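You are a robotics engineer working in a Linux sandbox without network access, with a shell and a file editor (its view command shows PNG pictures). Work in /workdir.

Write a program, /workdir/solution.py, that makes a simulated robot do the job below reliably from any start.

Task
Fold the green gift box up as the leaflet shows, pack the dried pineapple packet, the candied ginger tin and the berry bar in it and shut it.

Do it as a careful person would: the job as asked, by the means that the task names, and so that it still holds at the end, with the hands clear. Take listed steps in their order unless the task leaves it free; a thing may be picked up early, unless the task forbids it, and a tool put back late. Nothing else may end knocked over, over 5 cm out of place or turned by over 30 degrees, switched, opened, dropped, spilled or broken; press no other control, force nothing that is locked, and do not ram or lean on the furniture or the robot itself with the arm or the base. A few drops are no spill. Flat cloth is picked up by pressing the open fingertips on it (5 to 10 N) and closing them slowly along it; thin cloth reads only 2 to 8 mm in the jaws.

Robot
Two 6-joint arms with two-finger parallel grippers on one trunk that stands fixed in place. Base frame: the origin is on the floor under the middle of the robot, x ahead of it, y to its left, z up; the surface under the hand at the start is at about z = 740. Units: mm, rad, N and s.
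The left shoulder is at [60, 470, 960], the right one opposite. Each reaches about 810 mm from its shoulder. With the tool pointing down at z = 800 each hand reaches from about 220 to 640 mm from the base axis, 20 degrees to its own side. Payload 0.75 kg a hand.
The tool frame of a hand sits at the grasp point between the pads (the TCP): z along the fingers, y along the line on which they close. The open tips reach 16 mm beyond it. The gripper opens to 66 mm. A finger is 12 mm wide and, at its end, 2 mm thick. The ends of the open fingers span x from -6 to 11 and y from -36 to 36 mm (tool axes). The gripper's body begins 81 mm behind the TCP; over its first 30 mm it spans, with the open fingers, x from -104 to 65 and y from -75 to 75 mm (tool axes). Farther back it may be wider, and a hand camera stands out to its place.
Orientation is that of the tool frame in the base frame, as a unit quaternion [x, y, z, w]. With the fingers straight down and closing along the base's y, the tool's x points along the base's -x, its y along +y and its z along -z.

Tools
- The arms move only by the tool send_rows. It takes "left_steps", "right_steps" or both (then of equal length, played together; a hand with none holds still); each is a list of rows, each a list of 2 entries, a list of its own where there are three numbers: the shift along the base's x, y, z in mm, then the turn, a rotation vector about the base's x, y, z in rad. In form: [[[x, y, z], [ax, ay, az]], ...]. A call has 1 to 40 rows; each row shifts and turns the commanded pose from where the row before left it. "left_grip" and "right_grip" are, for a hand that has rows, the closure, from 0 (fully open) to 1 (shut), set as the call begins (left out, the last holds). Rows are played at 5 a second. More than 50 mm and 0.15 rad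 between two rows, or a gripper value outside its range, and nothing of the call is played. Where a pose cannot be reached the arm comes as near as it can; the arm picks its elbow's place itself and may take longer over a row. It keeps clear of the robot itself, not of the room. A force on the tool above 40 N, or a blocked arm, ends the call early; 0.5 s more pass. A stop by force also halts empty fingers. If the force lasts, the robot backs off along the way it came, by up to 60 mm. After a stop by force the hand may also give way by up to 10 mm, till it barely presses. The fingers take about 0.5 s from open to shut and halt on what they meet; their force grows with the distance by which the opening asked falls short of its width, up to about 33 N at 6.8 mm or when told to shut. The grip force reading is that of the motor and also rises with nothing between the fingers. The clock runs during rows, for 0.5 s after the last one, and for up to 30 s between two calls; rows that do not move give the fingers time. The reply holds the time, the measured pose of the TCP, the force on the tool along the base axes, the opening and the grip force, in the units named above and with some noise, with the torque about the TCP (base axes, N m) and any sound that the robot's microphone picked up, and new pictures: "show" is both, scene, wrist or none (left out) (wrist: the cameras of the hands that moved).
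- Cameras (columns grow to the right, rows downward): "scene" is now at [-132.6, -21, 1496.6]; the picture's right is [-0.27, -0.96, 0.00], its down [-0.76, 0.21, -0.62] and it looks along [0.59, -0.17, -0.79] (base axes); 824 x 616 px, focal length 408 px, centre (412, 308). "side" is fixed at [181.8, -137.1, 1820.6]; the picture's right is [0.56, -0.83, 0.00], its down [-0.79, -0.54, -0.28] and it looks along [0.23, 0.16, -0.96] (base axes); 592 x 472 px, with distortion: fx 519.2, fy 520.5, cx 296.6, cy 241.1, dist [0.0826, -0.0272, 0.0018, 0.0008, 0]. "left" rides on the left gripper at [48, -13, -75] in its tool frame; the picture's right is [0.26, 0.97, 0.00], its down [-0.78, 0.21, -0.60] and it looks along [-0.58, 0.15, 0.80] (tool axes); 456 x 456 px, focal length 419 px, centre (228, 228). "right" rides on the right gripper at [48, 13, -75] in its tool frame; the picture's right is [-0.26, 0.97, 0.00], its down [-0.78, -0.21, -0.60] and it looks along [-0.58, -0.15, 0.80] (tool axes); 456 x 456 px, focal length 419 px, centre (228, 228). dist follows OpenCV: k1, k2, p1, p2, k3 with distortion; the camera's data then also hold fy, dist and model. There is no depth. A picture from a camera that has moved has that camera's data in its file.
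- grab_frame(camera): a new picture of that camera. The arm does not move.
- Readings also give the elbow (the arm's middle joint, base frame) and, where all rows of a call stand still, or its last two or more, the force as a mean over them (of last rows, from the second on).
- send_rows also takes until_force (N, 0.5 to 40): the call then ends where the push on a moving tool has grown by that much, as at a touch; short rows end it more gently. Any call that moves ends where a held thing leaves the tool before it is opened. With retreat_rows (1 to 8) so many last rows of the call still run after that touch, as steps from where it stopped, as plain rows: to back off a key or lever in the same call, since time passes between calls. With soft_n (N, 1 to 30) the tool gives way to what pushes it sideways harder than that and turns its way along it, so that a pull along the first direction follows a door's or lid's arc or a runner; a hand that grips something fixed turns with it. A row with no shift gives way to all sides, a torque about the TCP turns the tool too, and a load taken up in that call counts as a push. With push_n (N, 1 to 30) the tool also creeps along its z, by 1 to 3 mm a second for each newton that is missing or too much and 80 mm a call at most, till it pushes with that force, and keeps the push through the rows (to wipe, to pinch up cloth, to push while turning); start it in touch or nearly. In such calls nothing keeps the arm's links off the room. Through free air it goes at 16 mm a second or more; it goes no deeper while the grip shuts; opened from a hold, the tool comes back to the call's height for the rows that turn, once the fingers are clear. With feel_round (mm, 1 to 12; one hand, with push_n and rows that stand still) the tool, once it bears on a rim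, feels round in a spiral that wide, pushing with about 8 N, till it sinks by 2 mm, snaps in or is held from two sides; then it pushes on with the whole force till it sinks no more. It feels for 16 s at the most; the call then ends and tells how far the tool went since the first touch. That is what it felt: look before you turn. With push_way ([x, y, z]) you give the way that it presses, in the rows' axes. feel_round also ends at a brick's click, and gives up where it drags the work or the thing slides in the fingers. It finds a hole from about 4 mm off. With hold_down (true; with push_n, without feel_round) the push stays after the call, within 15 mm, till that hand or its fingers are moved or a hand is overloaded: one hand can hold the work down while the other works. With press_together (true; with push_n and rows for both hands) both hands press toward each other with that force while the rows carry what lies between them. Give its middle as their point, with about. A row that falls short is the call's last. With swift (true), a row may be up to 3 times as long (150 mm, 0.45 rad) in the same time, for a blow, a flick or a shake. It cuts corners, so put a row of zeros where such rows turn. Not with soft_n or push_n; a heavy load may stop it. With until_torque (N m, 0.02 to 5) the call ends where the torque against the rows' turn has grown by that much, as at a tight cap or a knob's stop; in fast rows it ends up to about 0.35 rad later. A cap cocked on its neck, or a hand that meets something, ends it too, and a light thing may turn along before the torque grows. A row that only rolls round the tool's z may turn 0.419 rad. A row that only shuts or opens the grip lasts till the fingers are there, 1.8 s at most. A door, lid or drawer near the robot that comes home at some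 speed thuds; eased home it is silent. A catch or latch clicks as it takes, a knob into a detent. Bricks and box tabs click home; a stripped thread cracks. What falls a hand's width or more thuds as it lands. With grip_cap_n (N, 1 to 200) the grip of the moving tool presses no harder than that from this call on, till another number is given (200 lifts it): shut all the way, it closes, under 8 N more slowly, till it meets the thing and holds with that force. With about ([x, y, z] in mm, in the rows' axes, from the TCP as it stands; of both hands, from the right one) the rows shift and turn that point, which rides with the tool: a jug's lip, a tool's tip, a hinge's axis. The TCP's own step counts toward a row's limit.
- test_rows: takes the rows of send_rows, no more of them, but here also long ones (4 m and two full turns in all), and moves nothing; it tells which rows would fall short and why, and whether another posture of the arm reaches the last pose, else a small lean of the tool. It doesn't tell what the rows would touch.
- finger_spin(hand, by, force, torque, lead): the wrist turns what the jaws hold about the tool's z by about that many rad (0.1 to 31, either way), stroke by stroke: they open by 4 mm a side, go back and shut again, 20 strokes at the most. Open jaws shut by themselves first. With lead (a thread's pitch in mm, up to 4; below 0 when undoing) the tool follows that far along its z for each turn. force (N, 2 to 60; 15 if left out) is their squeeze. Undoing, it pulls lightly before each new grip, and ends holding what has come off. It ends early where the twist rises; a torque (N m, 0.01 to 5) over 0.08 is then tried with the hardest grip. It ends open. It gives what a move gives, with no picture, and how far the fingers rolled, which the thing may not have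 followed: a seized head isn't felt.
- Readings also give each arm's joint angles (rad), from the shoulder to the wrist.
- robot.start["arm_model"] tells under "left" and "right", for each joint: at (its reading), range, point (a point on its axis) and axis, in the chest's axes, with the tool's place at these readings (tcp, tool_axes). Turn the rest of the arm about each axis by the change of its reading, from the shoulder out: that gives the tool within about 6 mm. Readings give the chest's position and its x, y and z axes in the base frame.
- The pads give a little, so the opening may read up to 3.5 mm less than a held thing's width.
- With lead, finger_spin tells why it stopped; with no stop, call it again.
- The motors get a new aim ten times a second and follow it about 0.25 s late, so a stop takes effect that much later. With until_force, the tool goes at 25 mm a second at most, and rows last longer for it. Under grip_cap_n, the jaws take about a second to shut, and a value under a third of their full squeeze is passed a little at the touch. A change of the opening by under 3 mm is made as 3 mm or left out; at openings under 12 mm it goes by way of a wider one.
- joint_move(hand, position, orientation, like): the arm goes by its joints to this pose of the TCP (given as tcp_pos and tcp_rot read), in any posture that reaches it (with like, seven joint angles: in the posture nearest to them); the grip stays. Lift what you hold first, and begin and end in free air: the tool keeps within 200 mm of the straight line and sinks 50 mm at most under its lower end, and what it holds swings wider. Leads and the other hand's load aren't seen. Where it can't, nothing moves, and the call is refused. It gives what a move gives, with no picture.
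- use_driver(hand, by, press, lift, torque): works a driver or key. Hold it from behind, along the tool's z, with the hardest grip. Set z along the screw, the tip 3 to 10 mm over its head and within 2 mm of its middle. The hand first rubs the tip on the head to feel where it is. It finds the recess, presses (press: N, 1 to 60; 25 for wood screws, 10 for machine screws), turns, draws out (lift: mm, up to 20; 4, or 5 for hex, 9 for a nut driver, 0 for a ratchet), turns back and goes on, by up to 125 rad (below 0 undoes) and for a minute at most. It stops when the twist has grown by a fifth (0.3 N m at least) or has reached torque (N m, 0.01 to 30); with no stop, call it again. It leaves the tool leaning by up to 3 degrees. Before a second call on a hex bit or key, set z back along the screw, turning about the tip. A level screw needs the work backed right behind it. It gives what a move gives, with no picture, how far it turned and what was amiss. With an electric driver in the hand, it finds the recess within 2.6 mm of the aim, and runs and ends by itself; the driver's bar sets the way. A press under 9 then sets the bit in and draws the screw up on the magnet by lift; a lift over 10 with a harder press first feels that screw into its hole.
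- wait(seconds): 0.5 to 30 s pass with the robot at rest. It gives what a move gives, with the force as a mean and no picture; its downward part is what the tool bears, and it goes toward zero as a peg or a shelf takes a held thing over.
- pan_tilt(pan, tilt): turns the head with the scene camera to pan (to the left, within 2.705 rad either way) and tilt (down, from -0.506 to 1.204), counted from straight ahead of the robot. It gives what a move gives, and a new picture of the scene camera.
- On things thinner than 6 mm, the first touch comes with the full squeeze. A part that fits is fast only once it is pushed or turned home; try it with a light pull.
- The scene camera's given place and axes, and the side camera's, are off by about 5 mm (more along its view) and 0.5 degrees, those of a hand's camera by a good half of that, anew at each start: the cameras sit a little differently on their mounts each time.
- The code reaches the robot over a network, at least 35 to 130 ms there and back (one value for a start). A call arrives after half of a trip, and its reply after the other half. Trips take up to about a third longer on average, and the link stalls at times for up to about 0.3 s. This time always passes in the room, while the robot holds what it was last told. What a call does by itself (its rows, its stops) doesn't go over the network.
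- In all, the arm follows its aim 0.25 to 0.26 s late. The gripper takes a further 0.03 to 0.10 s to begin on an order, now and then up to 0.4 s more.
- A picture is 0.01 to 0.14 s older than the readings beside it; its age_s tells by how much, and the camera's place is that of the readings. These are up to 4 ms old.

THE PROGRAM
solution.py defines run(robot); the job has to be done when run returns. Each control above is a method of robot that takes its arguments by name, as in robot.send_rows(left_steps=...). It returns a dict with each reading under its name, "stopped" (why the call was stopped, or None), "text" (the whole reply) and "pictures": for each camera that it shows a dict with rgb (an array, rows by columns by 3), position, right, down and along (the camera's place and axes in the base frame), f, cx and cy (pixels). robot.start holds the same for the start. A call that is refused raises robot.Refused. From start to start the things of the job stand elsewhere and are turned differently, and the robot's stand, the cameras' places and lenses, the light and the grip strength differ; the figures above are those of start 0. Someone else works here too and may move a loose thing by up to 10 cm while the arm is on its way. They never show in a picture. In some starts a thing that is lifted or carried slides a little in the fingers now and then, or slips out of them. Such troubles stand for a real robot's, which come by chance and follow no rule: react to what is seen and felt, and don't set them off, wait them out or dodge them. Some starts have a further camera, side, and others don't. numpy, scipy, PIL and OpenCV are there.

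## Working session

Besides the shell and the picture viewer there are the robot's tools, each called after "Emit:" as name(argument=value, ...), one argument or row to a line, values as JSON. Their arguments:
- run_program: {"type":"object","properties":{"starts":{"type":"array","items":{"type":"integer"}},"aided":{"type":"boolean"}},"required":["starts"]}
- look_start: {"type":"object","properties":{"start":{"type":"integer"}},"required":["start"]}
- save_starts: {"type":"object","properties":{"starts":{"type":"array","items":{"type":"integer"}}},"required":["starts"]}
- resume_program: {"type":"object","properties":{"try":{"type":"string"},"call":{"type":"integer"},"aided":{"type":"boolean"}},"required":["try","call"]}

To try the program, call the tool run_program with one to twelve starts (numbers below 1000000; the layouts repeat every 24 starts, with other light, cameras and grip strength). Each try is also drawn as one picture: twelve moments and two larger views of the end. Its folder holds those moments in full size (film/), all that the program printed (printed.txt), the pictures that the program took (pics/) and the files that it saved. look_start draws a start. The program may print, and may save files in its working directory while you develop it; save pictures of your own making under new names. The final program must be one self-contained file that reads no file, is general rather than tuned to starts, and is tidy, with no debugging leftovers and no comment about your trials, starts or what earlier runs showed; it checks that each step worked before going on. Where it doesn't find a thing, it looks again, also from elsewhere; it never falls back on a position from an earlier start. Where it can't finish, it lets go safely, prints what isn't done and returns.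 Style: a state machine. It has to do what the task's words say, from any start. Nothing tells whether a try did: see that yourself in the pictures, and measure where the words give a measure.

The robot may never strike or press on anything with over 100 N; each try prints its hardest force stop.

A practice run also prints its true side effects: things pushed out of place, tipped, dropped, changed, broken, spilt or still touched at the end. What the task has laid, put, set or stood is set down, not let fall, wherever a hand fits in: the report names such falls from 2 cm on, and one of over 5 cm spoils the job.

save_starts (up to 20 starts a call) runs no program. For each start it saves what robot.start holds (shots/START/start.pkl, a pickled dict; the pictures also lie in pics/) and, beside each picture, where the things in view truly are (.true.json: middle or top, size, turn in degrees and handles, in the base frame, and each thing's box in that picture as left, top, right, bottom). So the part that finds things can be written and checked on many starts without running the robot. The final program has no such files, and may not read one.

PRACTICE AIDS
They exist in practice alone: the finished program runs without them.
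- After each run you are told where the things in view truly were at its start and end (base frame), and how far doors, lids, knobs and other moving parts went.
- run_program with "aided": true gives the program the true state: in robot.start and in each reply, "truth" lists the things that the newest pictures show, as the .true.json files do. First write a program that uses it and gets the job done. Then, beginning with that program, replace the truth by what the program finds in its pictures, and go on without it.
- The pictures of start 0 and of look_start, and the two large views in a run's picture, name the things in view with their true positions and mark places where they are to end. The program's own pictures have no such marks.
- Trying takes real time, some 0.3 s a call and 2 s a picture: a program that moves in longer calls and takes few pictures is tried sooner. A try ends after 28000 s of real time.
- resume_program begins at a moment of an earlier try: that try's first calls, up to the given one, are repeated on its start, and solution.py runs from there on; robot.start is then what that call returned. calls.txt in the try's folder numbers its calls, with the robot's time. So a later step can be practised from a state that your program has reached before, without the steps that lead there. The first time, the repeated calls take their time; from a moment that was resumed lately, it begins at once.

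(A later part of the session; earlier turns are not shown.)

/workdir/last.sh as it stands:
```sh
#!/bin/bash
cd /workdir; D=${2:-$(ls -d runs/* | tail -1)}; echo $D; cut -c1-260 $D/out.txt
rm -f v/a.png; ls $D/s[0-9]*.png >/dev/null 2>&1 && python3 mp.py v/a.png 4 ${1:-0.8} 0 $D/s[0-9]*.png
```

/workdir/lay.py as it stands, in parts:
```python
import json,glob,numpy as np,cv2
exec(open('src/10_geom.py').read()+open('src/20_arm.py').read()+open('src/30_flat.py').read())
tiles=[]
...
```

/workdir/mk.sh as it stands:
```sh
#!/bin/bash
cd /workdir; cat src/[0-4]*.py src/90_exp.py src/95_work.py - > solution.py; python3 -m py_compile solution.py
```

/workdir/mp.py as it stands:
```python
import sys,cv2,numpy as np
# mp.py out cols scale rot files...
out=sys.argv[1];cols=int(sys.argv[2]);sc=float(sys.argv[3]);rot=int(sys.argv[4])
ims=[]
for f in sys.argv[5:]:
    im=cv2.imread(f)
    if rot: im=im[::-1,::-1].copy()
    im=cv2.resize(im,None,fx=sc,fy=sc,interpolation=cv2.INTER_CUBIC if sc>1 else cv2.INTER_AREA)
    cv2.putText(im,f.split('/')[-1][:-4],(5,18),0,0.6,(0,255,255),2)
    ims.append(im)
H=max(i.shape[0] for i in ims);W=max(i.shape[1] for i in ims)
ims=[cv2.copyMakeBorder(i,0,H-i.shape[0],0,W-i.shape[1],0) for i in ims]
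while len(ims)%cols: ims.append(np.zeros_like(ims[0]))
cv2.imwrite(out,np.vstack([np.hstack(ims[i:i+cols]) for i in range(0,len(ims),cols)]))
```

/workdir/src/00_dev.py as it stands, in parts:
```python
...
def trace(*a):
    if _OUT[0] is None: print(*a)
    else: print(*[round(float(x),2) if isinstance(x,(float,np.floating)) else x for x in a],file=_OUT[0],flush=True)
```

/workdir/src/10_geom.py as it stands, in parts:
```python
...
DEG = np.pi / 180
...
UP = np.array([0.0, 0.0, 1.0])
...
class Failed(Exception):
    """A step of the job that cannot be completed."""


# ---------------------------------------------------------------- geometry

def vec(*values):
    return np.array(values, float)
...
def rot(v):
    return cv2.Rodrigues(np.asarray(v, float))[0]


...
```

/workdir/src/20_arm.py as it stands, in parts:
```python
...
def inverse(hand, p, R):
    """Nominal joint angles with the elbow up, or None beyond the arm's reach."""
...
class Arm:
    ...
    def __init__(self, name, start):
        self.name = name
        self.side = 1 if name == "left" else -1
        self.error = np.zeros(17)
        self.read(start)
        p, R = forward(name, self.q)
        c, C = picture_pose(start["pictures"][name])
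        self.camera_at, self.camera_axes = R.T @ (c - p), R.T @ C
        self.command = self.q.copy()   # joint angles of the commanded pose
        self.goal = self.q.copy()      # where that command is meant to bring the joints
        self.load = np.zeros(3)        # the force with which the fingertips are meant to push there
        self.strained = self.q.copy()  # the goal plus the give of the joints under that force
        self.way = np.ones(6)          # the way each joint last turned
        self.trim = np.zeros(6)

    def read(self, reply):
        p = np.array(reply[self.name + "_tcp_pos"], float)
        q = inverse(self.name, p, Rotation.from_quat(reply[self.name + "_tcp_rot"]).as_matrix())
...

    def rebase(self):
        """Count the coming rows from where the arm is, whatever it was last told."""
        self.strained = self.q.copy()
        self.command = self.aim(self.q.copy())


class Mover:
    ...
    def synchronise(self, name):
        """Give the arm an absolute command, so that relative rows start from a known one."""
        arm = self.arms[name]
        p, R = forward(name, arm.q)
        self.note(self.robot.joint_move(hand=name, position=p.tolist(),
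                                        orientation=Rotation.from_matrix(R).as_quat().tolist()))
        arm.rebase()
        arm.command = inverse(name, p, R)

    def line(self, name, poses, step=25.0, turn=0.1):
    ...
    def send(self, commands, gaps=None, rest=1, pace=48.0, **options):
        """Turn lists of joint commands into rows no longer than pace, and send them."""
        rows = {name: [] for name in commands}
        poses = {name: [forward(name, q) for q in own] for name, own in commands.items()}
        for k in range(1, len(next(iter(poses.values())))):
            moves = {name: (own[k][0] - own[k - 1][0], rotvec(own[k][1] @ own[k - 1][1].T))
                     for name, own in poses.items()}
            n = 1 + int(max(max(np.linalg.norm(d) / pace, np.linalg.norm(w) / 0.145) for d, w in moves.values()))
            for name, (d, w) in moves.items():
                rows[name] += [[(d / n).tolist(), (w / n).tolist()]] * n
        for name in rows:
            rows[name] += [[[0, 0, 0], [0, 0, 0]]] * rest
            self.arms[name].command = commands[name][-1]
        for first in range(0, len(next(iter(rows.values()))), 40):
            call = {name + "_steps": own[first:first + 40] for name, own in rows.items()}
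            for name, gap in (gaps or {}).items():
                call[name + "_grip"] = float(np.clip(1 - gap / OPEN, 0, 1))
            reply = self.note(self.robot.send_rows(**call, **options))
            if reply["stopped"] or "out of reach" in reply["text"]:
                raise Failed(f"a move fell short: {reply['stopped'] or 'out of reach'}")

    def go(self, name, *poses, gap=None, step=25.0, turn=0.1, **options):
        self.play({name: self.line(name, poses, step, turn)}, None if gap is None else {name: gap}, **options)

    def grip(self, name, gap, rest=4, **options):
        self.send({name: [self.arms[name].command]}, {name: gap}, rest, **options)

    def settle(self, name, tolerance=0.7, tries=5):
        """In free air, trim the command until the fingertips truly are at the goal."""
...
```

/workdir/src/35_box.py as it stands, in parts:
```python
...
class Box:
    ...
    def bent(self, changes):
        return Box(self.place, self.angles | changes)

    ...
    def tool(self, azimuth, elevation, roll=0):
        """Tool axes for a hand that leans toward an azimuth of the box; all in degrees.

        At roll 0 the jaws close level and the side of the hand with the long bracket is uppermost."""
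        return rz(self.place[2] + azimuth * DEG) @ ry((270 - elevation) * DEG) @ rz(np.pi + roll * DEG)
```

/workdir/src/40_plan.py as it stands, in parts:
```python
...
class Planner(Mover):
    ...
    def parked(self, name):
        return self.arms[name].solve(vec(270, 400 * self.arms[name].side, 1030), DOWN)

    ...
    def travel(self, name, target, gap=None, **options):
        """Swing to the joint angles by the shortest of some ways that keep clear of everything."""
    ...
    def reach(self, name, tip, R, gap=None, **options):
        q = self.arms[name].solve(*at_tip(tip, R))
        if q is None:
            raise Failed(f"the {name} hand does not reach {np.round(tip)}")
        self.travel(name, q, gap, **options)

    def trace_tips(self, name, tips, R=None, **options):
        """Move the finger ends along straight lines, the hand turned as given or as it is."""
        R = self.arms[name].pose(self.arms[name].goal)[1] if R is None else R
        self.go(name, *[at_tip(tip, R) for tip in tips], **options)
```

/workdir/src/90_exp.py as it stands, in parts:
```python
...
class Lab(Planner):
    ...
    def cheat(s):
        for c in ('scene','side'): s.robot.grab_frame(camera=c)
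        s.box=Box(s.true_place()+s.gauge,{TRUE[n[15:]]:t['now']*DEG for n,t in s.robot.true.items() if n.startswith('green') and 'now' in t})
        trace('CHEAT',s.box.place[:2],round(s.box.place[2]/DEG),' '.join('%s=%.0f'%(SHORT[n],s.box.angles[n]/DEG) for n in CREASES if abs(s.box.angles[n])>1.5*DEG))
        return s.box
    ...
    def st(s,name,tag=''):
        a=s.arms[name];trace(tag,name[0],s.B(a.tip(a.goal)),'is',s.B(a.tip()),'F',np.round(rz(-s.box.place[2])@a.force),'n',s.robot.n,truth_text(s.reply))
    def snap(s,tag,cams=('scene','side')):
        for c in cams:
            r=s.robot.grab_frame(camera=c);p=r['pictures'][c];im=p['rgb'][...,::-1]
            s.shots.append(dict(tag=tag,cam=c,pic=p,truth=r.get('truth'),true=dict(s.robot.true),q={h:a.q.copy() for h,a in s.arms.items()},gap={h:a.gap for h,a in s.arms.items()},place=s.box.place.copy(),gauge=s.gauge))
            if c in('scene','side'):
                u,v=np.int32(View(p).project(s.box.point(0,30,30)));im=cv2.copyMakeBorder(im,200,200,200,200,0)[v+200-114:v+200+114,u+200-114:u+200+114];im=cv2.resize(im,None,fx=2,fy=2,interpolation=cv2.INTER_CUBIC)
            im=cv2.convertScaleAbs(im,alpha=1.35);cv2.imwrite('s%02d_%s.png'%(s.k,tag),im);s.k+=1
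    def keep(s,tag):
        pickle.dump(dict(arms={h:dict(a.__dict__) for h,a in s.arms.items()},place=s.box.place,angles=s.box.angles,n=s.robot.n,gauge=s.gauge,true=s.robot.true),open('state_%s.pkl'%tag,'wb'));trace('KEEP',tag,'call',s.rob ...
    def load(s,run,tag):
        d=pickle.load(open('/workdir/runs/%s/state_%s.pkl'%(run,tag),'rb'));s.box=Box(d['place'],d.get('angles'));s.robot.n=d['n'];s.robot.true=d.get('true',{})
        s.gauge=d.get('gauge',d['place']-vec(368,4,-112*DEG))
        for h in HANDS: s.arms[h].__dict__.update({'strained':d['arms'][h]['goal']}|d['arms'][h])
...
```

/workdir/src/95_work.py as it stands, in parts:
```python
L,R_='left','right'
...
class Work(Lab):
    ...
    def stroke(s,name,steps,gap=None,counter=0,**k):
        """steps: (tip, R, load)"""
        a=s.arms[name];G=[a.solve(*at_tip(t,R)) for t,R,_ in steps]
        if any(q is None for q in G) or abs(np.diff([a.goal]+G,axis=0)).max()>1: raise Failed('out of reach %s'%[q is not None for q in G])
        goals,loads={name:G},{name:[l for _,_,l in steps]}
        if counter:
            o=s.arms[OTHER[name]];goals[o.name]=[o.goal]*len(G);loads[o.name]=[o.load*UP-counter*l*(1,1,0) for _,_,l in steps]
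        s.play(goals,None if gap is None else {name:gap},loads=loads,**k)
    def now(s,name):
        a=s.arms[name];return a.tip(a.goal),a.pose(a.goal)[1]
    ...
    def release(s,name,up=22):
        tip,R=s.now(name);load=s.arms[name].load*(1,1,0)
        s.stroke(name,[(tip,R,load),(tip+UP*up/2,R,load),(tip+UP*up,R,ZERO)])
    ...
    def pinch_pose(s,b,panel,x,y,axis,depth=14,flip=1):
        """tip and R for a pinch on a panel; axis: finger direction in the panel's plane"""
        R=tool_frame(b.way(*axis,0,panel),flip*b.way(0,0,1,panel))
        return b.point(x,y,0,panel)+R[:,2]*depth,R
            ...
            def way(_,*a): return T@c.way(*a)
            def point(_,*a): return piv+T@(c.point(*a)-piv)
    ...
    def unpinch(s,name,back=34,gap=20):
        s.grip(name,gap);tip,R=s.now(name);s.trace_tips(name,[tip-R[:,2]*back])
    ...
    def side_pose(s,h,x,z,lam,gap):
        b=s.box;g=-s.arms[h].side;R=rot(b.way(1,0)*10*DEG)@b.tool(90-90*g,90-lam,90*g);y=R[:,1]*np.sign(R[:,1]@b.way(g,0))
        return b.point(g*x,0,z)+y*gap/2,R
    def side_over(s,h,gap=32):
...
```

```bash
cd /workdir; ./last.sh
```

```text
runs/052_start12
  pinch left back ear flip -1 gap 0.8 B=79 F=83 Lid=-83 lBE=90 lFE=89 rBE=89 ~377,-48,741/-89/0
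  brace l [-83.   17.5  25.8] is [-82.6  17.9  25.7] F [4. 4. 1.] n 219 B=91 F=83 Lid=-83 lBE=91 lFE=89 rBE=89 rFE=89 ~377,-48,741/-89/0
KEEP braced call 219
  up r [99.7  1.2 71.1] is [97.8  1.6 71.9] F [ 1. -2.  0.] n 221 B=91 lBE=92 lFE=89 rBE=89 rFE=89 rI=5 rO=89 rT=6 ~376,-46,741/-90/0
  over r [75.   1.2 49.3] is [77.6  1.  47.3] F [ 2. -2.  2.] n 222 B=91 lBE=92 lFE=89 rBE=90 rFE=90 rI=11 rO=87 rT=79 ~375,-46,741/-90/0
  down r [71.9  0.3 26.8] is [74.2  0.4 25. ] F [ 1. -1.  2.] n 223 B=91 lBE=92 lFE=89 rBE=90 rFE=93 rI=47 rO=90 rT=92 ~375,-47,741/-90/0
KEEP over call 223
  gap 26.0 r [74.   0.2 21.9] is [76.4  0.  20.4] F [ 1. -0.  3.] n 224 B=90 lBE=91 lFE=89 rBE=89 rFE=89 rI=54 rO=89 rT=95 ~375,-49,741/-89/0
  gap 16.4 r [77.5  0.1 18.1] is [77.9  0.8 18.6] F [-1.  0.  6.] n 225 B=91 lBE=91 lFE=89 rBE=90 rFE=90 rI=61 rO=90 rT=101 ~376,-47,741/-89/0
  gap 15.2 r [80.5  0.1 15.3] is [78.3  0.9 18.4] F [-0. -1. 13.] n 226 B=91 lBE=91 lFE=89 rBE=89 rFE=89 rI=64 rO=89 rT=99 ~376,-47,741/-89/0
  gap 14.4 r [83.   0.  13.5] is [78.4  1.  18.4] F [-1. -1. 15.] n 227 B=90 lBE=91 lFE=89 rBE=89 rFE=89 rI=66 rO=89 rT=97 ~376,-47,741/-89/0
  gap 14.2 r [83.   0.  12.5] is [78.6  1.  18.4] F [-1. -1. 16.] n 228 B=90 lBE=91 lFE=89 rBE=89 rFE=89 rI=68 rO=89 rT=96 ~376,-47,741/-89/0
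KEEP squeezed call 230
open r [83.   0.  12.5] is [78.6  0.9 18.6] F [-1.  0. -1.] n 231 B=90 lBE=90 lFE=89 rBE=89 rFE=89 rI=59 rO=88 rT=88 ~375,-48,741/-89/0
CHEAT [380.77 -41.79] -87 F=86 B=81 Lid=-83 lFE=89 lBE=88 rFE=88 rBE=89 rW=64 rO=50 rT=56 rI=38
KEEP side call 239
```

```bash
cd /workdir; ls runs/052_start12/ runs/052_start12/pics | head -40; python3 - <<'E'
import cv2,numpy as np
a=cv2.imread('runs/052_start12/s01_sq.png');b=cv2.imread('runs/051_start12/s03_sq.png');c=cv2.imread('runs/052_start12/s03_open.png')
f=lambda im:cv2.convertScaleAbs(cv2.resize(im[40:260,120:340],None,fx=2.3,fy=2.3,interpolation=cv2.INTER_CUBIC),alpha=1.6)
cv2.imwrite('v/a.png',np.hstack([f(a),f(b),f(c)]))
E
```

```text
runs/052_start12/:
calls.txt
film
film.png
out.txt
pics
printed.txt
s00_sq.png
s01_sq.png
s02_open.png
s03_open.png
shots.pkl
solution.py
state_braced.pkl
state_over.pkl
state_side.pkl
state_squeezed.pkl

runs/052_start12/pics:
282_side.json
282_side.png
283_right.json
283_right.png
289_scene.json
289_scene.png
290_side.json
290_side.png
291_side.json
291_side.png
292_right.json
292_right.png
```

View /workdir/v/a.png

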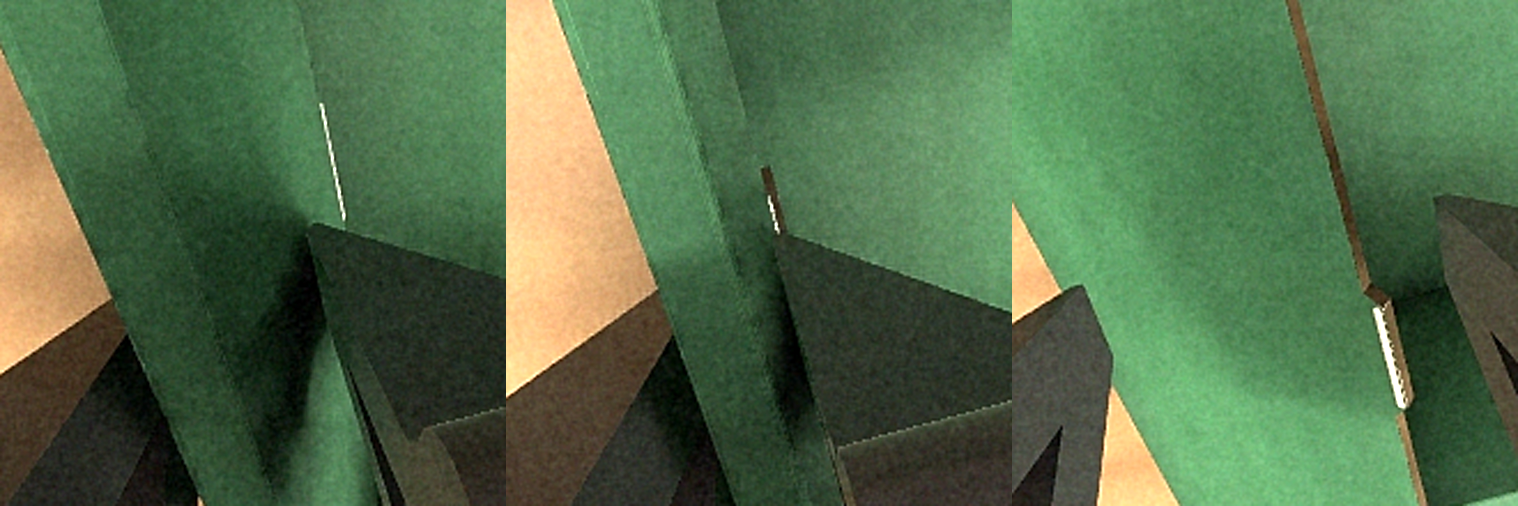

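```bash
cd /workdir; ./mk.sh <<'E'
def exp(s):
    s.load('052_start12','over');b=s.box;h=R_;o=L;g=1
    s.unpinch(o,50);tip,R=s.now(o);s.trace_tips(o,[tip+b.way(-50,0,0)])
    for gap,z,lam in ((25,21,0),(18,18,-6),(12,18,-6),(7,18,-6),(0,18,-6),(0,18,-3),(8,16,0),(0,14,0)):
        s.stroke(h,[(*s.side_pose(h,86.5-max(gap,7),z,lam,max(gap,7)),-2*UP)],gap,rest=2);s.st(h,'  gap %.1f'%s.arms[h].gap)
    s.snap('sq',('side',h));s.keep('squeezed');s.grip(h,40);s.st(h,'open');s.unpinch(h,60,40);b=s.cheat();s.snap('open',('side',h));s.keep('side')
E
```

```text
(no output)
```

Emit:
resume_program(
  try="052_start12",
  call=223,
  aided=true,
)

```text
start 12: the program ran to its end; ended at 541 s after 8 calls; force stops 0; side effects: giftbox right side is still touched; giftbox right inner is still touched; picture: runs/053_start12/film.png
truly, at the start (base frame, mm): green gift box middle [368.0, 4.0, 741.0], turned -112.0 degrees; dried pineapple packet middle [271.0, 241.0, 753.0], turned 171.0 degrees; green gift box inside top [371.0, 3.0, 742.0], turned -112.0 degrees; candied ginger tin middle [461.0, 250.0, 753.0], turned 5.0 degrees; berry bar middle [565.0, 259.0, 750.0], turned 122.0 degrees; lamp post middle [531.0, 348.0, 835.0], turned -90.0 degrees; lamp post middle [531.0, 402.0, 835.0], turned -90.0 degrees; green gift box right outer wall middle [326.0, -99.0, 741.0], turned to -0.0 degrees (shut 90.0, open 0.0); kale marker middle [415.0, 375.0, 775.0], turned -90.0 degrees; basil marker middle [465.0, 375.0, 775.0], turned -90.0 degrees; green gift box right wall top middle [316.0, -124.0, 741.0], turned to -0.0 degrees (shut 90.0, open 0.0); green gift box back wall middle [438.0, -24.0, 741.0], turned to -0.0 degrees (shut 90.0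, open 0.0); green gift box right back ear middle [398.0, -121.0, 741.0], turned to 0.0 degrees (shut 90.0, open 0.0); green gift box front wall middle [297.0, 32.0, 741.0], turned to 0.0 degrees (shut 90.0, open 0.0); green gift box right front ear middle [259.0, -66.0, 741.0], turned to -0.0 degrees (shut 90.0, open 0.0); chard marker middle [365.0, 375.0, 775.0], turned -90.0 degrees
truly, at the end (base frame, mm): green gift box middle [374.0, -47.0, 741.0], turned -89.0 degrees; dried pineapple packet middle [271.0, 241.0, 753.0], turned 171.0 degrees; green gift box inside top [378.0, -47.0, 742.0], turned -89.0 degrees; candied ginger tin middle [461.0, 250.0, 753.0], turned 5.0 degrees; berry bar middle [565.0, 259.0, 750.0], turned 122.0 degrees; green gift box right inner wall middle [375.0, -125.0, 768.0], turned to 96.0 degrees (shut 90.0, open 0.0); green gift box right outer wall middle [375.0, -133.0, 766.0], turned to 89.2 degrees (shut 90.0, open 0.0); green gift box right wall top middle [375.0, -131.0, 792.0], turned to 77.5 degrees (shut 90.0, open 0.0); green gift box right front ear middle [344.0, -131.0, 766.0], turned to 89.3 degrees (shut 90.0, open 0.0); green gift box left back ear middle [405.0, 37.0, 767.0], turned to 89.4 degrees (shut 90.0, open 0.0); green gift box left wall top middle [372.0, 92.0, 741.0], turned to -0.4 degrees (shut 90.0, open 0.0); green gift box left front ear middle [342.0, 37.0, 766.0], turned to 88.9 degrees (shut 90.0, open 0.0); green gift box left outer wall middle [372.0, 64.0, 741.0], turned to 0.1 degrees (shut 90.0, open 0.0); green gift box left inner wall middle [372.0, 118.0, 741.0], turned to 0.3 degrees (shut 90.0, open 0.0); green gift box back wall middle [428.0, -46.0, 766.0], turned to 82.5 degrees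 (shut 90.0, open 0.0); green gift box front wall middle [321.0, -48.0, 766.0], turned to 84.6 degrees (shut 90.0, open 0.0)
truly, parts that move: green gift box right outer wall turns from 90 (shut) to 0 (open) degrees: -0 at the start, -0 to 89.9 on the way, 89.2 at the end; green gift box right wall top turns from 90 (shut) to 0 (open) degrees: -0 at the start, -0 to 94.9 on the way, 77.5 at the end; green gift box back wall turns from 90 (shut) to 0 (open) degrees: -0 at the start, -0 to 90.6 on the way, 82.5 at the end; green gift box right back ear turns from 90 (shut) to 0 (open) degrees: 0 at the start, 0 to 90.1 on the way, 89.3 at the end; green gift box front wall turns from 90 (shut) to 0 (open) degrees: 0 at the start, 0 to 84.6 on the way, 84.6 at the end; green gift box right front ear turns from 90 (shut) to 0 (open) degrees: -0 at the start, -0 to 92.7 on the way, 89.3 at the end; green gift box left inner wall turns from 90 (shut) to 0 (open) degrees: 0.4 at the start, 0.3 to 0.4 on the way, 0.3 at the end; green gift box left wall top turns from 90 (shut) to 0 (open) degrees: -0.4 at the start, -0.4 to -0.4 on the way, -0.4 at the end
```

```bash
cd /workdir; ./last.sh
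```

```text
runs/053_start12
  gap 26.2 r [74.   0.  21.8] is [75.1  0.5 21.1] F [ 2. -1.  3.] n 227 B=84 lBE=90 lFE=89 rBE=89 rFE=90 rI=56 rO=89 rT=94 ~375,-48,741/-89/0
  gap 18.4 r [77.5 -0.2 19.7] is [78.6  0.6 19.1] F [ 2. -2.  2.] n 228 B=85 lBE=90 lFE=89 rBE=90 rFE=90 rI=68 rO=89 rT=95 ~374,-47,741/-89/0
   TEXT 229 stopped in row 3 (right hand): the held thing left the tool; the commanded pose is now the measured one
FAIL Failed('a move fell short: stopped in row 3 (right hand): the held thing left the tool; the commanded pose is now the measured one') [('exp', 1018), ('stroke', 888), ('play', 815), ('play', 339), ('send', 360)]
```

```bash
cd /workdir; python3 - <<'E'
s=open('src/20_arm.py').read()
s=s.replace('''            if reply["stopped"] or "out of reach" in reply["text"]:
                raise Failed(f"a move fell short: {reply['stopped'] or 'out of reach'}")
''','''            if reply["stopped"] or "out of reach" in reply["text"]:
                for name in rows:
                    self.arms[name].forget()
                raise Stopped(f"a move fell short: {reply['stopped'] or 'out of reach'}")
''')
s=s.replace('''    def rebase(self):
''','''    def forget(self):
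        """After a stop the command is the measured pose, as near as the last reading tells it."""
        self.command, self.goal, self.strained = self.q.copy(), self.q.copy(), self.q.copy()
        self.load, self.in_step = np.zeros(3), False

    def rebase(self):
''')
s=s.replace('''        self.trim = np.zeros(6)

''','''        self.trim = np.zeros(6)
        self.in_step = False           # whether the command is known exactly

''',1)
s=s.replace('''        arm.command = inverse(name, p, R)
''','''        arm.command, arm.in_step = inverse(name, p, R), True
''')
open('src/20_arm.py','w').write(s)
s=open('src/10_geom.py').read()
s=s.replace('''be completed."""
''','''be completed."""


class Stopped(Failed):
    """A move that ended early."""
''',1)
open('src/10_geom.py','w').write(s)
s=open('src/95_work.py').read()
s+='''    def squeeze(s,h,steps,F=2):
        for gap,z,lam in steps:
            for _ in range(3):
                try: s.stroke(h,[(*s.side_pose(h,86.5-max(gap,7),z,lam,max(gap,7)),-F*UP)],gap,rest=2);break
                except Stopped: pass
            s.st(h,'  gap %.1f'%s.arms[h].gap)
'''
open('src/95_work.py','w').write(s)
E
./mk.sh <<'E'
def exp(s):
    s.load('052_start12','over');b=s.box;h=R_;o=L;g=1
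    s.unpinch(o,50);tip,R=s.now(o);s.trace_tips(o,[tip+b.way(-50,0,0)])
    s.squeeze(h,((25,21,0),(18,18,-6),(12,18,-6),(7,18,-6),(0,18,-6),(0,18,-3),(8,16,0),(0,14,0)))
    s.snap('sq',('side',h));s.keep('squeezed');s.grip(h,40);s.st(h,'open');s.unpinch(h,60,40);b=s.cheat();s.snap('open',('side',h));s.keep('side')
E
```

```text
(no output)
```

Emit:
resume_program(
  try="052_start12",
  call=223,
  aided=true,
)

```text
start 12: the program ran to its end; ended at 556 s after 20 calls; force stops 0; side effects: none; picture: runs/054_start12/film.png
truly, at the start (base frame, mm): green gift box middle [368.0, 4.0, 741.0], turned -112.0 degrees; dried pineapple packet middle [271.0, 241.0, 753.0], turned 171.0 degrees; green gift box inside top [371.0, 3.0, 742.0], turned -112.0 degrees; candied ginger tin middle [461.0, 250.0, 753.0], turned 5.0 degrees; berry bar middle [565.0, 259.0, 750.0], turned 122.0 degrees; lamp post middle [531.0, 348.0, 835.0], turned -90.0 degrees; lamp post middle [531.0, 402.0, 835.0], turned -90.0 degrees; green gift box right outer wall middle [326.0, -99.0, 741.0], turned to -0.0 degrees (shut 90.0, open 0.0); kale marker middle [415.0, 375.0, 775.0], turned -90.0 degrees; basil marker middle [465.0, 375.0, 775.0], turned -90.0 degrees; green gift box right wall top middle [316.0, -124.0, 741.0], turned to -0.0 degrees (shut 90.0, open 0.0); green gift box back wall middle [438.0, -24.0, 741.0], turned to -0.0 degrees (shut 90.0, open 0.0); green gift box right back ear middle [398.0, -121.0, 741.0], turned to 0.0 degrees (shut 90.0, open 0.0); green gift box front wall middle [297.0, 32.0, 741.0], turned to 0.0 degrees (shut 90.0, open 0.0); green gift box right front ear middle [259.0, -66.0, 741.0], turned to -0.0 degrees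 (shut 90.0, open 0.0); chard marker middle [365.0, 375.0, 775.0], turned -90.0 degrees
truly, at the end (base frame, mm): green gift box middle [355.0, -54.0, 741.0], turned -93.0 degrees; dried pineapple packet middle [271.0, 241.0, 753.0], turned 171.0 degrees; green gift box inside top [359.0, -54.0, 742.0], turned -93.0 degrees; candied ginger tin middle [461.0, 250.0, 753.0], turned 5.0 degrees; berry bar middle [565.0, 259.0, 750.0], turned 122.0 degrees; green gift box right inner wall middle [351.0, -146.0, 792.0], turned to 60.8 degrees (shut 90.0, open 0.0); green gift box right wall top middle [349.0, -170.0, 783.0], turned to 50.8 degrees (shut 90.0, open 0.0); green gift box right back ear middle [385.0, -140.0, 768.0], turned to 86.5 degrees (shut 90.0, open 0.0); green gift box right outer wall middle [350.0, -155.0, 761.0], turned to 51.6 degrees (shut 90.0, open 0.0); green gift box right front ear middle [320.0, -136.0, 766.0], turned to 89.2 degrees (shut 90.0, open 0.0); green gift box left back ear middle [393.0, 28.0, 768.0], turned to 89.1 degrees (shut 90.0, open 0.0); green gift box left wall top middle [362.0, 84.0, 742.0], turned to 0.0 degrees (shut 90.0, open 0.0); green gift box left inner wall middle [363.0, 111.0, 742.0], turned to 0.3 degrees (shut 90.0, open 0.0); green gift box left outer wall middle [361.0, 57.0, 741.0], turned to 0.7 degrees (shut 90.0, open 0.0); green gift box left front ear middle [328.0, 32.0, 766.0], turned to 88.5 degrees (shut 90.0, open 0.0); green gift box right lid wing middle [464.0, -145.0, 803.0], turned to 63.2 degrees (shut 90.0, open 0.0)
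truly, parts that move: green gift box right outer wall turns from 90 (shut) to 0 (open) degrees: -0 at the start, -0 to 90.5 on the way, 51.6 at the end; green gift box right wall top turns from 90 (shut) to 0 (open) degrees: -0 at the start, -0 to 94.1 on the way, 50.8 at the end; green gift box back wall turns from 90 (shut) to 0 (open) degrees: -0 at the start, -0 to 90.6 on the way, 79.2 at the end; green gift box right back ear turns from 90 (shut) to 0 (open) degrees: 0 at the start, 0 to 86.5 on the way, 86.5 at the end; green gift box front wall turns from 90 (shut) to 0 (open) degrees: 0 at the start, 0 to 84.5 on the way, 84.3 at the end; green gift box right front ear turns from 90 (shut) to 0 (open) degrees: -0 at the start, -0 to 92.7 on the way, 89.2 at the end; green gift box right inner wall turns from 90 (shut) to 0 (open) degrees: 47.3 at the start, 46.5 to 115.6 on the way, 60.8 at the end; green gift box left back ear turns from 90 (shut) to 0 (open) degrees: 91.6 at the start, 89.1 to 91.6 on the way, 89.1 at the end
```

```bash
cd /workdir; ./last.sh
```

```text
runs/054_start12
  gap 26.2 r [74.   0.  21.8] is [75.   0.5 20.5] F [ 2. -1.  2.] n 227 B=84 F=84 lBE=90 lFE=89 rFE=90 rI=56 rO=89 rT=94 ~375,-48,741/-89/0
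  gap 17.8 r [77.5 -0.2 19.7] is [78.8  1.4 18.9] F [ 2. -2.  2.] n 228 B=84 F=84 lBE=90 lFE=89 rFE=89 rI=71 rO=89 rT=93 ~375,-47,741/-89/0
  gap 12.0 r [80.5 -0.1 19.4] is [81.4  0.6 18.6] F [-4.  2. -2.] n 229 B=83 F=84 lBE=89 lFE=89 rFE=89 rI=97 rO=89 rT=76 ~375,-47,741/-89/0
  gap 6.4 r [83.  -0.1 19.1] is [83.4 -0.1 18. ] F [-3.  3. -2.] n 230 B=82 F=84 lBE=89 lFE=89 rFE=90 rI=110 rO=90 rT=70 ~374,-47,741/-89/0
  gap 5.8 r [83.  -0.1 19.1] is [83.   0.5 19.9] F [-3.  1. -0.] n 231 B=82 F=84 lBE=89 lFE=89 rFE=90 rI=112 rO=90 rT=68 ~374,-47,742/-89/1
  gap 5.2 r [83.  -0.  18.9] is [83.  -0.1 19. ] F [-3.  1.  0.] n 232 B=82 F=84 lBE=89 lFE=89 rFE=90 rI=116 rO=90 rT=64 ~374,-48,741/-89/0
  gap 8.0 r [82.5 -0.  16.8] is [83.6  0.4 17.3] F [-3.  2. -2.] n 233 B=82 F=84 lBE=89 lFE=89 rFE=90 rI=106 rO=90 rT=72 ~374,-49,741/-89/0
  gap 5.2 r [83.  -0.  14.8] is [84.   0.8 17.1] F [ 2. -3. 11.] n 234 B=82 F=84 lBE=89 lFE=88 rFE=90 rI=109 rO=90 rT=71 ~375,-48,741/-89/0
KEEP squeezed call 236
open r [83.  -0.  14.8] is [83.8  0.6 17.2] F [-0.  0.  0.] n 237 B=82 F=84 lBE=89 lFE=88 rI=80 rO=88 rT=64 rW=63 ~374,-58,741/-88/0
CHEAT [360.77 -43.79] -93 F=84 B=79 Lid=-83 lFE=88 lBE=89 rFE=89 rBE=90 rW=63 rO=52 rT=51 rI=61
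KEEP side call 243
```

```bash
cd /workdir; cat >> src/95_work.py <<'E'
    def lean_back(s,h,ts,force=4):
        b=s.box;g=-s.arms[h].side;panel=h+' back ear';axis=(-.17*g,-1);f=np.sign(s.now(h)[1][:,1]@b.way(0,0,1,panel))
        s.stroke(h,[(*s.pinch_pose(b.bent({'back':t*DEG,panel:90*DEG}),panel,118*g,90,axis,14,f),-force*UP) for t in ts]);s.st(h,'  back wall')
E
./mk.sh <<'E'
def exp(s):
    s.load('052_start12','braced');b=s.box;h=R_;o=L;g=1
    s.lean_back(o,(86,81,81),2);s.side_over(h)
    s.squeeze(h,((25,22,3),(18,20,2),(12,19,2),(8,19,2)));s.lean_back(o,(86,91,91));s.keep('in')
    s.grip(h,0,rest=6,grip_cap_n=6);s.st(h,'grip %.1f %.1f'%(s.arms[h].gap,s.reply[h+'_finger_force']))
    for z in (15,11,7):
        s.stroke(h,[(*s.side_pose(h,79.5,z,2,7),-3*UP)],rest=2);s.st(h,'slide %.1f'%s.arms[h].gap)
    s.snap('sq',('side',h));s.keep('squeezed');s.grip(h,24,grip_cap_n=200);s.st(h,'open');s.snap('open',('side',h))
E
```

```text
(no output)
```

Emit:
resume_program(
  try="052_start12",
  call=219,
  aided=true,
)

```text
start 12: the program ran to its end; ended at 551 s after 19 calls; force stops 0; side effects: giftbox left back ear is still touched; picture: runs/055_start12/film.png
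truly, at the start (base frame, mm): green gift box middle [368.0, 4.0, 741.0], turned -112.0 degrees; dried pineapple packet middle [271.0, 241.0, 753.0], turned 171.0 degrees; green gift box inside top [371.0, 3.0, 742.0], turned -112.0 degrees; candied ginger tin middle [461.0, 250.0, 753.0], turned 5.0 degrees; berry bar middle [565.0, 259.0, 750.0], turned 122.0 degrees; lamp post middle [531.0, 348.0, 835.0], turned -90.0 degrees; lamp post middle [531.0, 402.0, 835.0], turned -90.0 degrees; green gift box right outer wall middle [326.0, -99.0, 741.0], turned to -0.0 degrees (shut 90.0, open 0.0); kale marker middle [415.0, 375.0, 775.0], turned -90.0 degrees; basil marker middle [465.0, 375.0, 775.0], turned -90.0 degrees; green gift box right wall top middle [316.0, -124.0, 741.0], turned to -0.0 degrees (shut 90.0, open 0.0); green gift box back wall middle [438.0, -24.0, 741.0], turned to -0.0 degrees (shut 90.0, open 0.0); green gift box right back ear middle [398.0, -121.0, 741.0], turned to 0.0 degrees (shut 90.0, open 0.0); green gift box front wall middle [297.0, 32.0, 741.0], turned to 0.0 degrees (shut 90.0, open 0.0); green gift box right front ear middle [259.0, -66.0, 741.0], turned to -0.0 degrees (shut 90.0, open 0.0); chard marker middle [365.0, 375.0, 775.0], turned -90.0 degrees
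truly, at the end (base frame, mm): green gift box middle [375.0, -49.0, 741.0], turned -89.0 degrees; dried pineapple packet middle [271.0, 241.0, 753.0], turned 171.0 degrees; green gift box inside top [379.0, -49.0, 742.0], turned -89.0 degrees; candied ginger tin middle [461.0, 250.0, 753.0], turned 5.0 degrees; berry bar middle [565.0, 259.0, 750.0], turned 122.0 degrees; green gift box right outer wall middle [376.0, -135.0, 767.0], turned to 89.5 degrees (shut 90.0, open 0.0); green gift box right inner wall middle [376.0, -130.0, 768.0], turned to 102.0 degrees (shut 90.0, open 0.0); green gift box left back ear middle [403.0, 35.0, 765.0], turned to 90.5 degrees (shut 90.0, open 0.0); green gift box right wall top middle [376.0, -133.0, 792.0], turned to 77.0 degrees (shut 90.0, open 0.0); green gift box right front ear middle [344.0, -133.0, 768.0], turned to 89.4 degrees (shut 90.0, open 0.0); green gift box left front ear middle [341.0, 34.0, 767.0], turned to 89.1 degrees (shut 90.0, open 0.0); green gift box left outer wall middle [373.0, 62.0, 741.0], turned to 0.3 degrees (shut 90.0, open 0.0); green gift box left wall top middle [372.0, 89.0, 741.0], turned to -0.4 degrees (shut 90.0, open 0.0); green gift box left lid wing middle [476.0, 49.0, 796.0], turned to -1.3 degrees (shut 90.0, open 0.0); green gift box back wall middle [426.0, -48.0, 766.0], turned to 89.1 degrees (shut 90.0, open 0.0); green gift box left inner wall middle [372.0, 116.0, 741.0], turned to 0.3 degrees (shut 90.0, open 0.0)
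truly, parts that move: green gift box right outer wall turns from 90 (shut) to 0 (open) degrees: -0 at the start, -0 to 89.8 on the way, 89.5 at the end; green gift box right wall top turns from 90 (shut) to 0 (open) degrees: -0 at the start, -0 to 77.9 on the way, 77 at the end; green gift box back wall turns from 90 (shut) to 0 (open) degrees: -0 at the start, -0 to 90.6 on the way, 89.1 at the end; green gift box right back ear turns from 90 (shut) to 0 (open) degrees: 0 at the start, 0 to 92 on the way, 89.4 at the end; green gift box front wall turns from 90 (shut) to 0 (open) degrees: 0 at the start, 0 to 83 on the way, 83 at the end; green gift box right front ear turns from 90 (shut) to 0 (open) degrees: -0 at the start, -0 to 89.5 on the way, 89.4 at the end; green gift box left inner wall turns from 90 (shut) to 0 (open) degrees: 0.4 at the start, 0.3 to 0.4 on the way, 0.3 at the end; green gift box left wall top turns from 90 (shut) to 0 (open) degrees: -0.4 at the start, -0.4 to -0.4 on the way, -0.4 at the end
```

```bash
cd /workdir; ./last.sh
```

```text
runs/055_start12
  back wall l [-83.   22.4  31.1] is [-79.2  19.8  31.3] F [-5. -4.  4.] n 220 B=81 F=83 Lid=-83 lBE=91 lFE=89 rBE=89 ~374,-52,741/-90/0
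  up r [99.7  1.2 71.1] is [98.   1.  72.3] F [ 2. -2.  1.] n 222 B=81 lBE=93 lFE=89 rBE=89 rFE=89 rI=5 rO=89 rT=6 ~376,-47,741/-91/0
  over r [75.   1.2 49.3] is [76.9  1.4 47.3] F [ 1. -3.  4.] n 223 B=81 lBE=93 lFE=89 rBE=90 rFE=90 rI=12 rO=88 rT=77 ~376,-46,741/-91/0
  down r [71.9  0.3 26.8] is [74.   0.6 25.2] F [ 2. -2.  2.] n 224 B=81 lBE=93 lFE=89 rBE=92 rFE=90 rI=65 rO=90 rT=76 ~376,-47,741/-91/0
  gap 26.4 r [74.   0.1 22.1] is [74.8  1.2 22.1] F [ 1. -2.  1.] n 225 B=81 lBE=93 lFE=89 rBE=89 rFE=90 rI=75 rO=88 rT=75 ~376,-47,741/-91/0
  gap 16.8 r [77.5  0.1 20.4] is [77.4  1.8 21. ] F [ 2. -2.  2.] n 226 B=81 lBE=93 lFE=89 rBE=90 rFE=90 rI=88 rO=89 rT=74 ~377,-47,741/-91/0
  gap 13.2 r [80.5  0.  19.5] is [81.   1.9 20.5] F [-4.  3. -1.] n 227 B=81 lBE=93 lFE=89 rBE=89 rFE=89 rI=100 rO=89 rT=73 ~378,-46,741/-91/0
  gap 8.6 r [82.5  0.  19.6] is [83.   1.7 20.5] F [-3.  2. -2.] n 228 B=81 lBE=92 lFE=89 rBE=90 rFE=89 rI=107 rO=90 rT=72 ~377,-47,741/-91/0
  back wall l [-83.   17.5  25.8] is [-82.1  17.4  26.2] F [4. 2. 1.] n 229 B=89 lBE=91 lFE=89 rBE=90 rFE=90 rI=107 rO=90 rT=70 ~376,-49,741/-89/0
KEEP in call 229
grip 6.0 6.7 r [82.5  0.  19.6] is [84.7  1.4 20.4] F [-1.  2. -0.] n 230 B=89 lBE=91 lFE=89 rBE=90 rFE=90 rI=108 rO=90 rT=72 ~375,-49,741/-89/0
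slide 6.0 r [83.   0.  15.6] is [84.8  1.9 18.6] F [ 1. -2. 11.] n 231 B=89 lBE=90 lFE=89 rBE=90 rFE=89 rI=105 rO=90 rT=75 ~375,-49,741/-89/0
slide 6.2 r [83.   0.  11.6] is [84.6  2.6 13.3] F [ 1. -0.  8.] n 232 B=89 lBE=90 lFE=89 rBE=90 rFE=89 rI=103 rO=90 rT=78 ~375,-49,741/-89/0
slide 6.2 r [83.   0.   7.6] is [84.4  2.4 10. ] F [ 0. -1.  8.] n 233 B=89 lBE=90 lFE=89 rBE=90 rFE=89 rI=103 rO=90 rT=78 ~375,-49,741/-89/0
KEEP squeezed call 235
open r [83.   0.   7.6] is [84.3  2.   9.8] F [0. 0. 0.] n 236 B=89 lBE=90 lFE=89 rBE=89 rFE=89 rI=102 rO=90 rT=77 ~375,-49,741/-89/0
```

```bash
cd /workdir; tail -22 runs/055_start12/calls.txt | cut -c1-200; python3 - <<'E'
import cv2,numpy as np
a=cv2.imread('runs/055_start12/s01_sq.png');c=cv2.imread('runs/055_start12/s03_open.png')
f=lambda im:cv2.convertScaleAbs(cv2.resize(im[60:300,120:340],None,fx=2.3,fy=2.3,interpolation=cv2.INTER_CUBIC),alpha=1.6)
cv2.imwrite('v/a.png',np.hstack([f(a),f(c)]))
E
```

```text
217 516.9 s send_rows
218 518.6 s send_rows
219 520.0 s send_rows
220 521.4 s send_rows
221 526.5 s send_rows
222 529.4 s send_rows
223 531.5 s send_rows
224 533.5 s send_rows
225 535.3 s send_rows
226 536.5 s send_rows
227 538.2 s send_rows
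228 540.0 s send_rows
229 542.0 s send_rows
230 544.0 s send_rows
231 545.2 s send_rows
232 547.0 s send_rows
233 548.2 s send_rows
234 548.3 s grab_frame
235 548.5 s grab_frame
236 551.0 s send_rows
237 551.1 s grab_frame
238 551.3 s grab_frame
```

View /workdir/v/a.png

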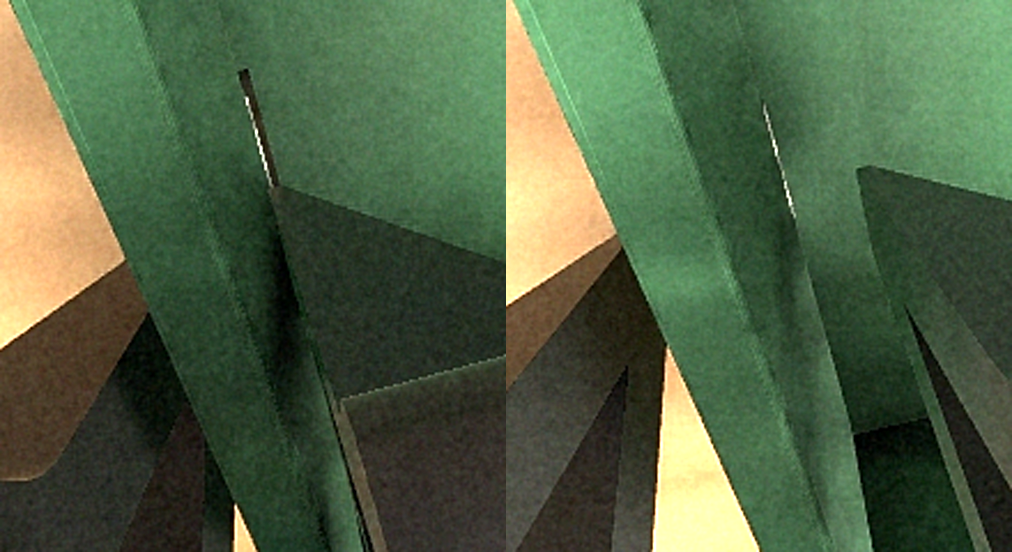

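```bash
cd /workdir; ./mk.sh <<'E'
def exp(s):
    s.load('055_start12','squeezed');b=s.box;h=R_;o=L;g=1
    tip,R=s.now(h);s.trace_tips(h,[tip+UP*60],gap=24);s.unpinch(o,50);s.travel(o,s.parked(o));b=s.cheat();s.keep('caught')
    R=b.tool(0,90,180);R=rot(b.way(1,0)*10*DEG)@b.tool(0,90,0)
    for y in (0,-28,28):
        tip=b.point(82,y,52);s.reach(h,tip+UP*15,R,0);s.settle(h)
        for F in (8,16,24):
            s.stroke(h,[(tip,R,-UP*F*t) for t in (.6,.8,1)],rest=3);s.st(h,'press %d'%F)
        trace([l for l in s.reply['text'].split('\n') if 'sound' in l or 'click' in l or 'hear' in l]);s.release(h)
    s.travel(h,s.parked(h));b=s.cheat();s.snap('a');s.keep('pressed')
E
```

```text
(no output)
```

Emit:
resume_program(
  try="055_start12",
  call=238,
  aided=true,
)

```text
start 12: the program ran to its end; ended at 607 s after 36 calls; force stops 0; side effects: none; picture: runs/056_start12/film.png
truly, at the start (base frame, mm): green gift box middle [368.0, 4.0, 741.0], turned -112.0 degrees; dried pineapple packet middle [271.0, 241.0, 753.0], turned 171.0 degrees; green gift box inside top [371.0, 3.0, 742.0], turned -112.0 degrees; candied ginger tin middle [461.0, 250.0, 753.0], turned 5.0 degrees; berry bar middle [565.0, 259.0, 750.0], turned 122.0 degrees; lamp post middle [531.0, 348.0, 835.0], turned -90.0 degrees; lamp post middle [531.0, 402.0, 835.0], turned -90.0 degrees; green gift box right outer wall middle [326.0, -99.0, 741.0], turned to -0.0 degrees (shut 90.0, open 0.0); kale marker middle [415.0, 375.0, 775.0], turned -90.0 degrees; basil marker middle [465.0, 375.0, 775.0], turned -90.0 degrees; green gift box right wall top middle [316.0, -124.0, 741.0], turned to -0.0 degrees (shut 90.0, open 0.0); green gift box back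 wall middle [438.0, -24.0, 741.0], turned to -0.0 degrees (shut 90.0, open 0.0); green gift box right back ear middle [398.0, -121.0, 741.0], turned to 0.0 degrees (shut 90.0, open 0.0); green gift box front wall middle [297.0, 32.0, 741.0], turned to 0.0 degrees (shut 90.0, open 0.0); green gift box right front ear middle [259.0, -66.0, 741.0], turned to -0.0 degrees (shut 90.0, open 0.0); chard marker middle [365.0, 375.0, 775.0], turned -90.0 degrees
truly, at the end (base frame, mm): green gift box middle [376.0, -47.0, 741.0], turned -89.0 degrees; dried pineapple packet middle [271.0, 241.0, 753.0], turned 171.0 degrees; green gift box inside top [380.0, -47.0, 742.0], turned -89.0 degrees; candied ginger tin middle [461.0, 250.0, 753.0], turned 5.0 degrees; berry bar middle [565.0, 259.0, 750.0], turned 122.0 degrees; level float middle [275.0, 415.0, 781.0], turned -90.0 degrees; chard marker middle [365.0, 375.0, 775.0], turned -90.0 degrees; filler cap middle [280.0, 340.0, 749.0], turned -90.0 degrees; kale marker middle [415.0, 375.0, 775.0], turned -90.0 degrees; vent cap middle [420.0, -425.0, 750.0], turned -90.0 degrees; basil marker middle [465.0, 375.0, 775.0], turned -90.0 degrees; lamp post middle [531.0, 402.0, 835.0], turned -90.0 degrees; drying tray middle [322.0, -590.0, 756.0], turned -90.0 degrees; lamp post middle [531.0, 348.0, 835.0], turned -90.0 degrees; parts holder middle [450.0, 375.0, 758.0], turned -90.0 degrees; green gift box right wall top middle [377.0, -131.0, 791.0], turned to 93.1 degrees (shut 90.0, open 0.0)
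truly, parts that move: green gift box right outer wall turns from 90 (shut) to 0 (open) degrees: -0 at the start, -0 to 90.5 on the way, 89.4 at the end; green gift box right wall top turns from 90 (shut) to 0 (open) degrees: -0 at the start, -0 to 93.1 on the way, 93.1 at the end; green gift box back wall turns from 90 (shut) to 0 (open) degrees: -0 at the start, -0 to 90.6 on the way, 87.9 at the end; green gift box right back ear turns from 90 (shut) to 0 (open) degrees: 0 at the start, 0 to 92 on the way, 89.4 at the end; green gift box front wall turns from 90 (shut) to 0 (open) degrees: 0 at the start, 0 to 88.2 on the way, 88.2 at the end; green gift box right front ear turns from 90 (shut) to 0 (open) degrees: -0 at the start, -0 to 91.1 on the way, 89.4 at the end; green gift box left back ear turns from 90 (shut) to 0 (open) degrees: 90.9 at the start, 89.8 to 93.1 on the way, 89.8 at the end; green gift box left front ear turns from 90 (shut) to 0 (open) degrees: 89.3 at the start, 89.1 to 89.3 on the way, 89.1 at the end
```

```bash
cd /workdir; ./last.sh
```

```text
runs/056_start12
CHEAT [380.77 -38.79] -89 F=83 B=89 Lid=-83 lFE=89 lBE=90 rFE=89 rBE=89 rW=63 rO=90 rT=77 rI=102
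KEEP caught call 241
   TEXT 248 heard: click
press 8 r [82.  -0.  52.7] is [83.2 -1.7 51.2] F [ 2. -1. 13.] n 248 B=84 F=83 Lid=-83 lBE=90 lFE=89 rFE=91 rI=92 rO=90 rT=87 rW=63 ~375,-49,741/-89/0
press 16 r [82.  -0.  52.7] is [83.6 -1.8 50.9] F [ 0. -0. 19.] n 249 B=88 F=88 Lid=-83 lBE=90 lFE=89 rFE=90 rI=89 rO=90 rT=90 rW=63 ~375,-49,741/-89/0
press 24 r [82.  -0.  52.7] is [84.4 -1.9 50.7] F [ 2.  0. 25.] n 250 B=88 F=88 Lid=-83 lBE=90 lFE=89 rFE=90 rI=88 rO=90 rT=92 rW=63 ~375,-49,742/-89/1
[]
press 8 r [ 82.  -28.   52.8] is [ 82.5 -29.4  50.8] F [ 2. -1. 13.] n 254 B=88 F=88 Lid=-83 lBE=90 lFE=89 rFE=90 rI=88 rO=90 rT=92 rW=63 ~375,-48,741/-89/0
press 16 r [ 82.  -28.   52.8] is [ 82.6 -29.5  50.7] F [-1.  2. 21.] n 255 B=88 F=88 Lid=-83 lBE=90 lFE=89 rFE=90 rI=88 rO=90 rT=92 rW=63 ~375,-48,741/-89/0
press 24 r [ 82.  -28.   52.8] is [ 82.9 -29.5  50.4] F [ 0.  2. 31.] n 256 B=88 F=88 Lid=-83 lBE=90 lFE=89 rFE=90 rI=87 rO=90 rT=92 rW=63 ~376,-48,742/-89/0
[]
press 8 r [82.  28.  52.8] is [83.2 25.3 51. ] F [ 0. -1. 12.] n 263 B=88 F=88 Lid=-83 lBE=90 lFE=89 rFE=90 rI=87 rO=90 rT=92 rW=63 ~376,-47,741/-89/0
press 16 r [82.  28.  52.8] is [84.7 25.4 50.7] F [ 1.  2. 20.] n 264 B=88 F=88 Lid=-83 lBE=90 lFE=89 rFE=90 rI=87 rO=90 rT=92 rW=63 ~376,-47,742/-89/1
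press 24 r [82.  28.  52.8] is [84.7 25.5 50.4] F [-0.  3. 28.] n 265 B=88 F=88 Lid=-83 lBE=90 lFE=89 rFE=90 rI=87 rO=90 rT=93 rW=63 ~376,-47,743/-89/1
[]
CHEAT [381.77 -36.79] -89 F=88 B=88 Lid=-83 lFE=89 lBE=90 rFE=89 rBE=89 rW=63 rO=89 rT=93 rI=86
KEEP pressed call 271
```

```bash
cd /workdir; ./mk.sh <<'E'
def exp(s):
    s.load('049_start12','rolled');b=s.box;h=R_;o=L;g=1
    s.side_over(h)
    s.squeeze(h,((25,24,3),(18,23,2),(12,23,1),(8,24,0)));s.keep('in')
    s.grip(h,0,rest=6,grip_cap_n=14);s.st(h,'grip %.1f %.1f'%(s.arms[h].gap,s.reply[h+'_finger_force']))
    for z in (19,15,11,7,4):
        s.stroke(h,[(*s.side_pose(h,79.5,z,0,7),-3*UP)],rest=2);s.st(h,'slide %.1f'%s.arms[h].gap)
    s.keep('squeezed');s.grip(h,24,grip_cap_n=200);s.st(h,'open')
E
```

```text
(no output)
```

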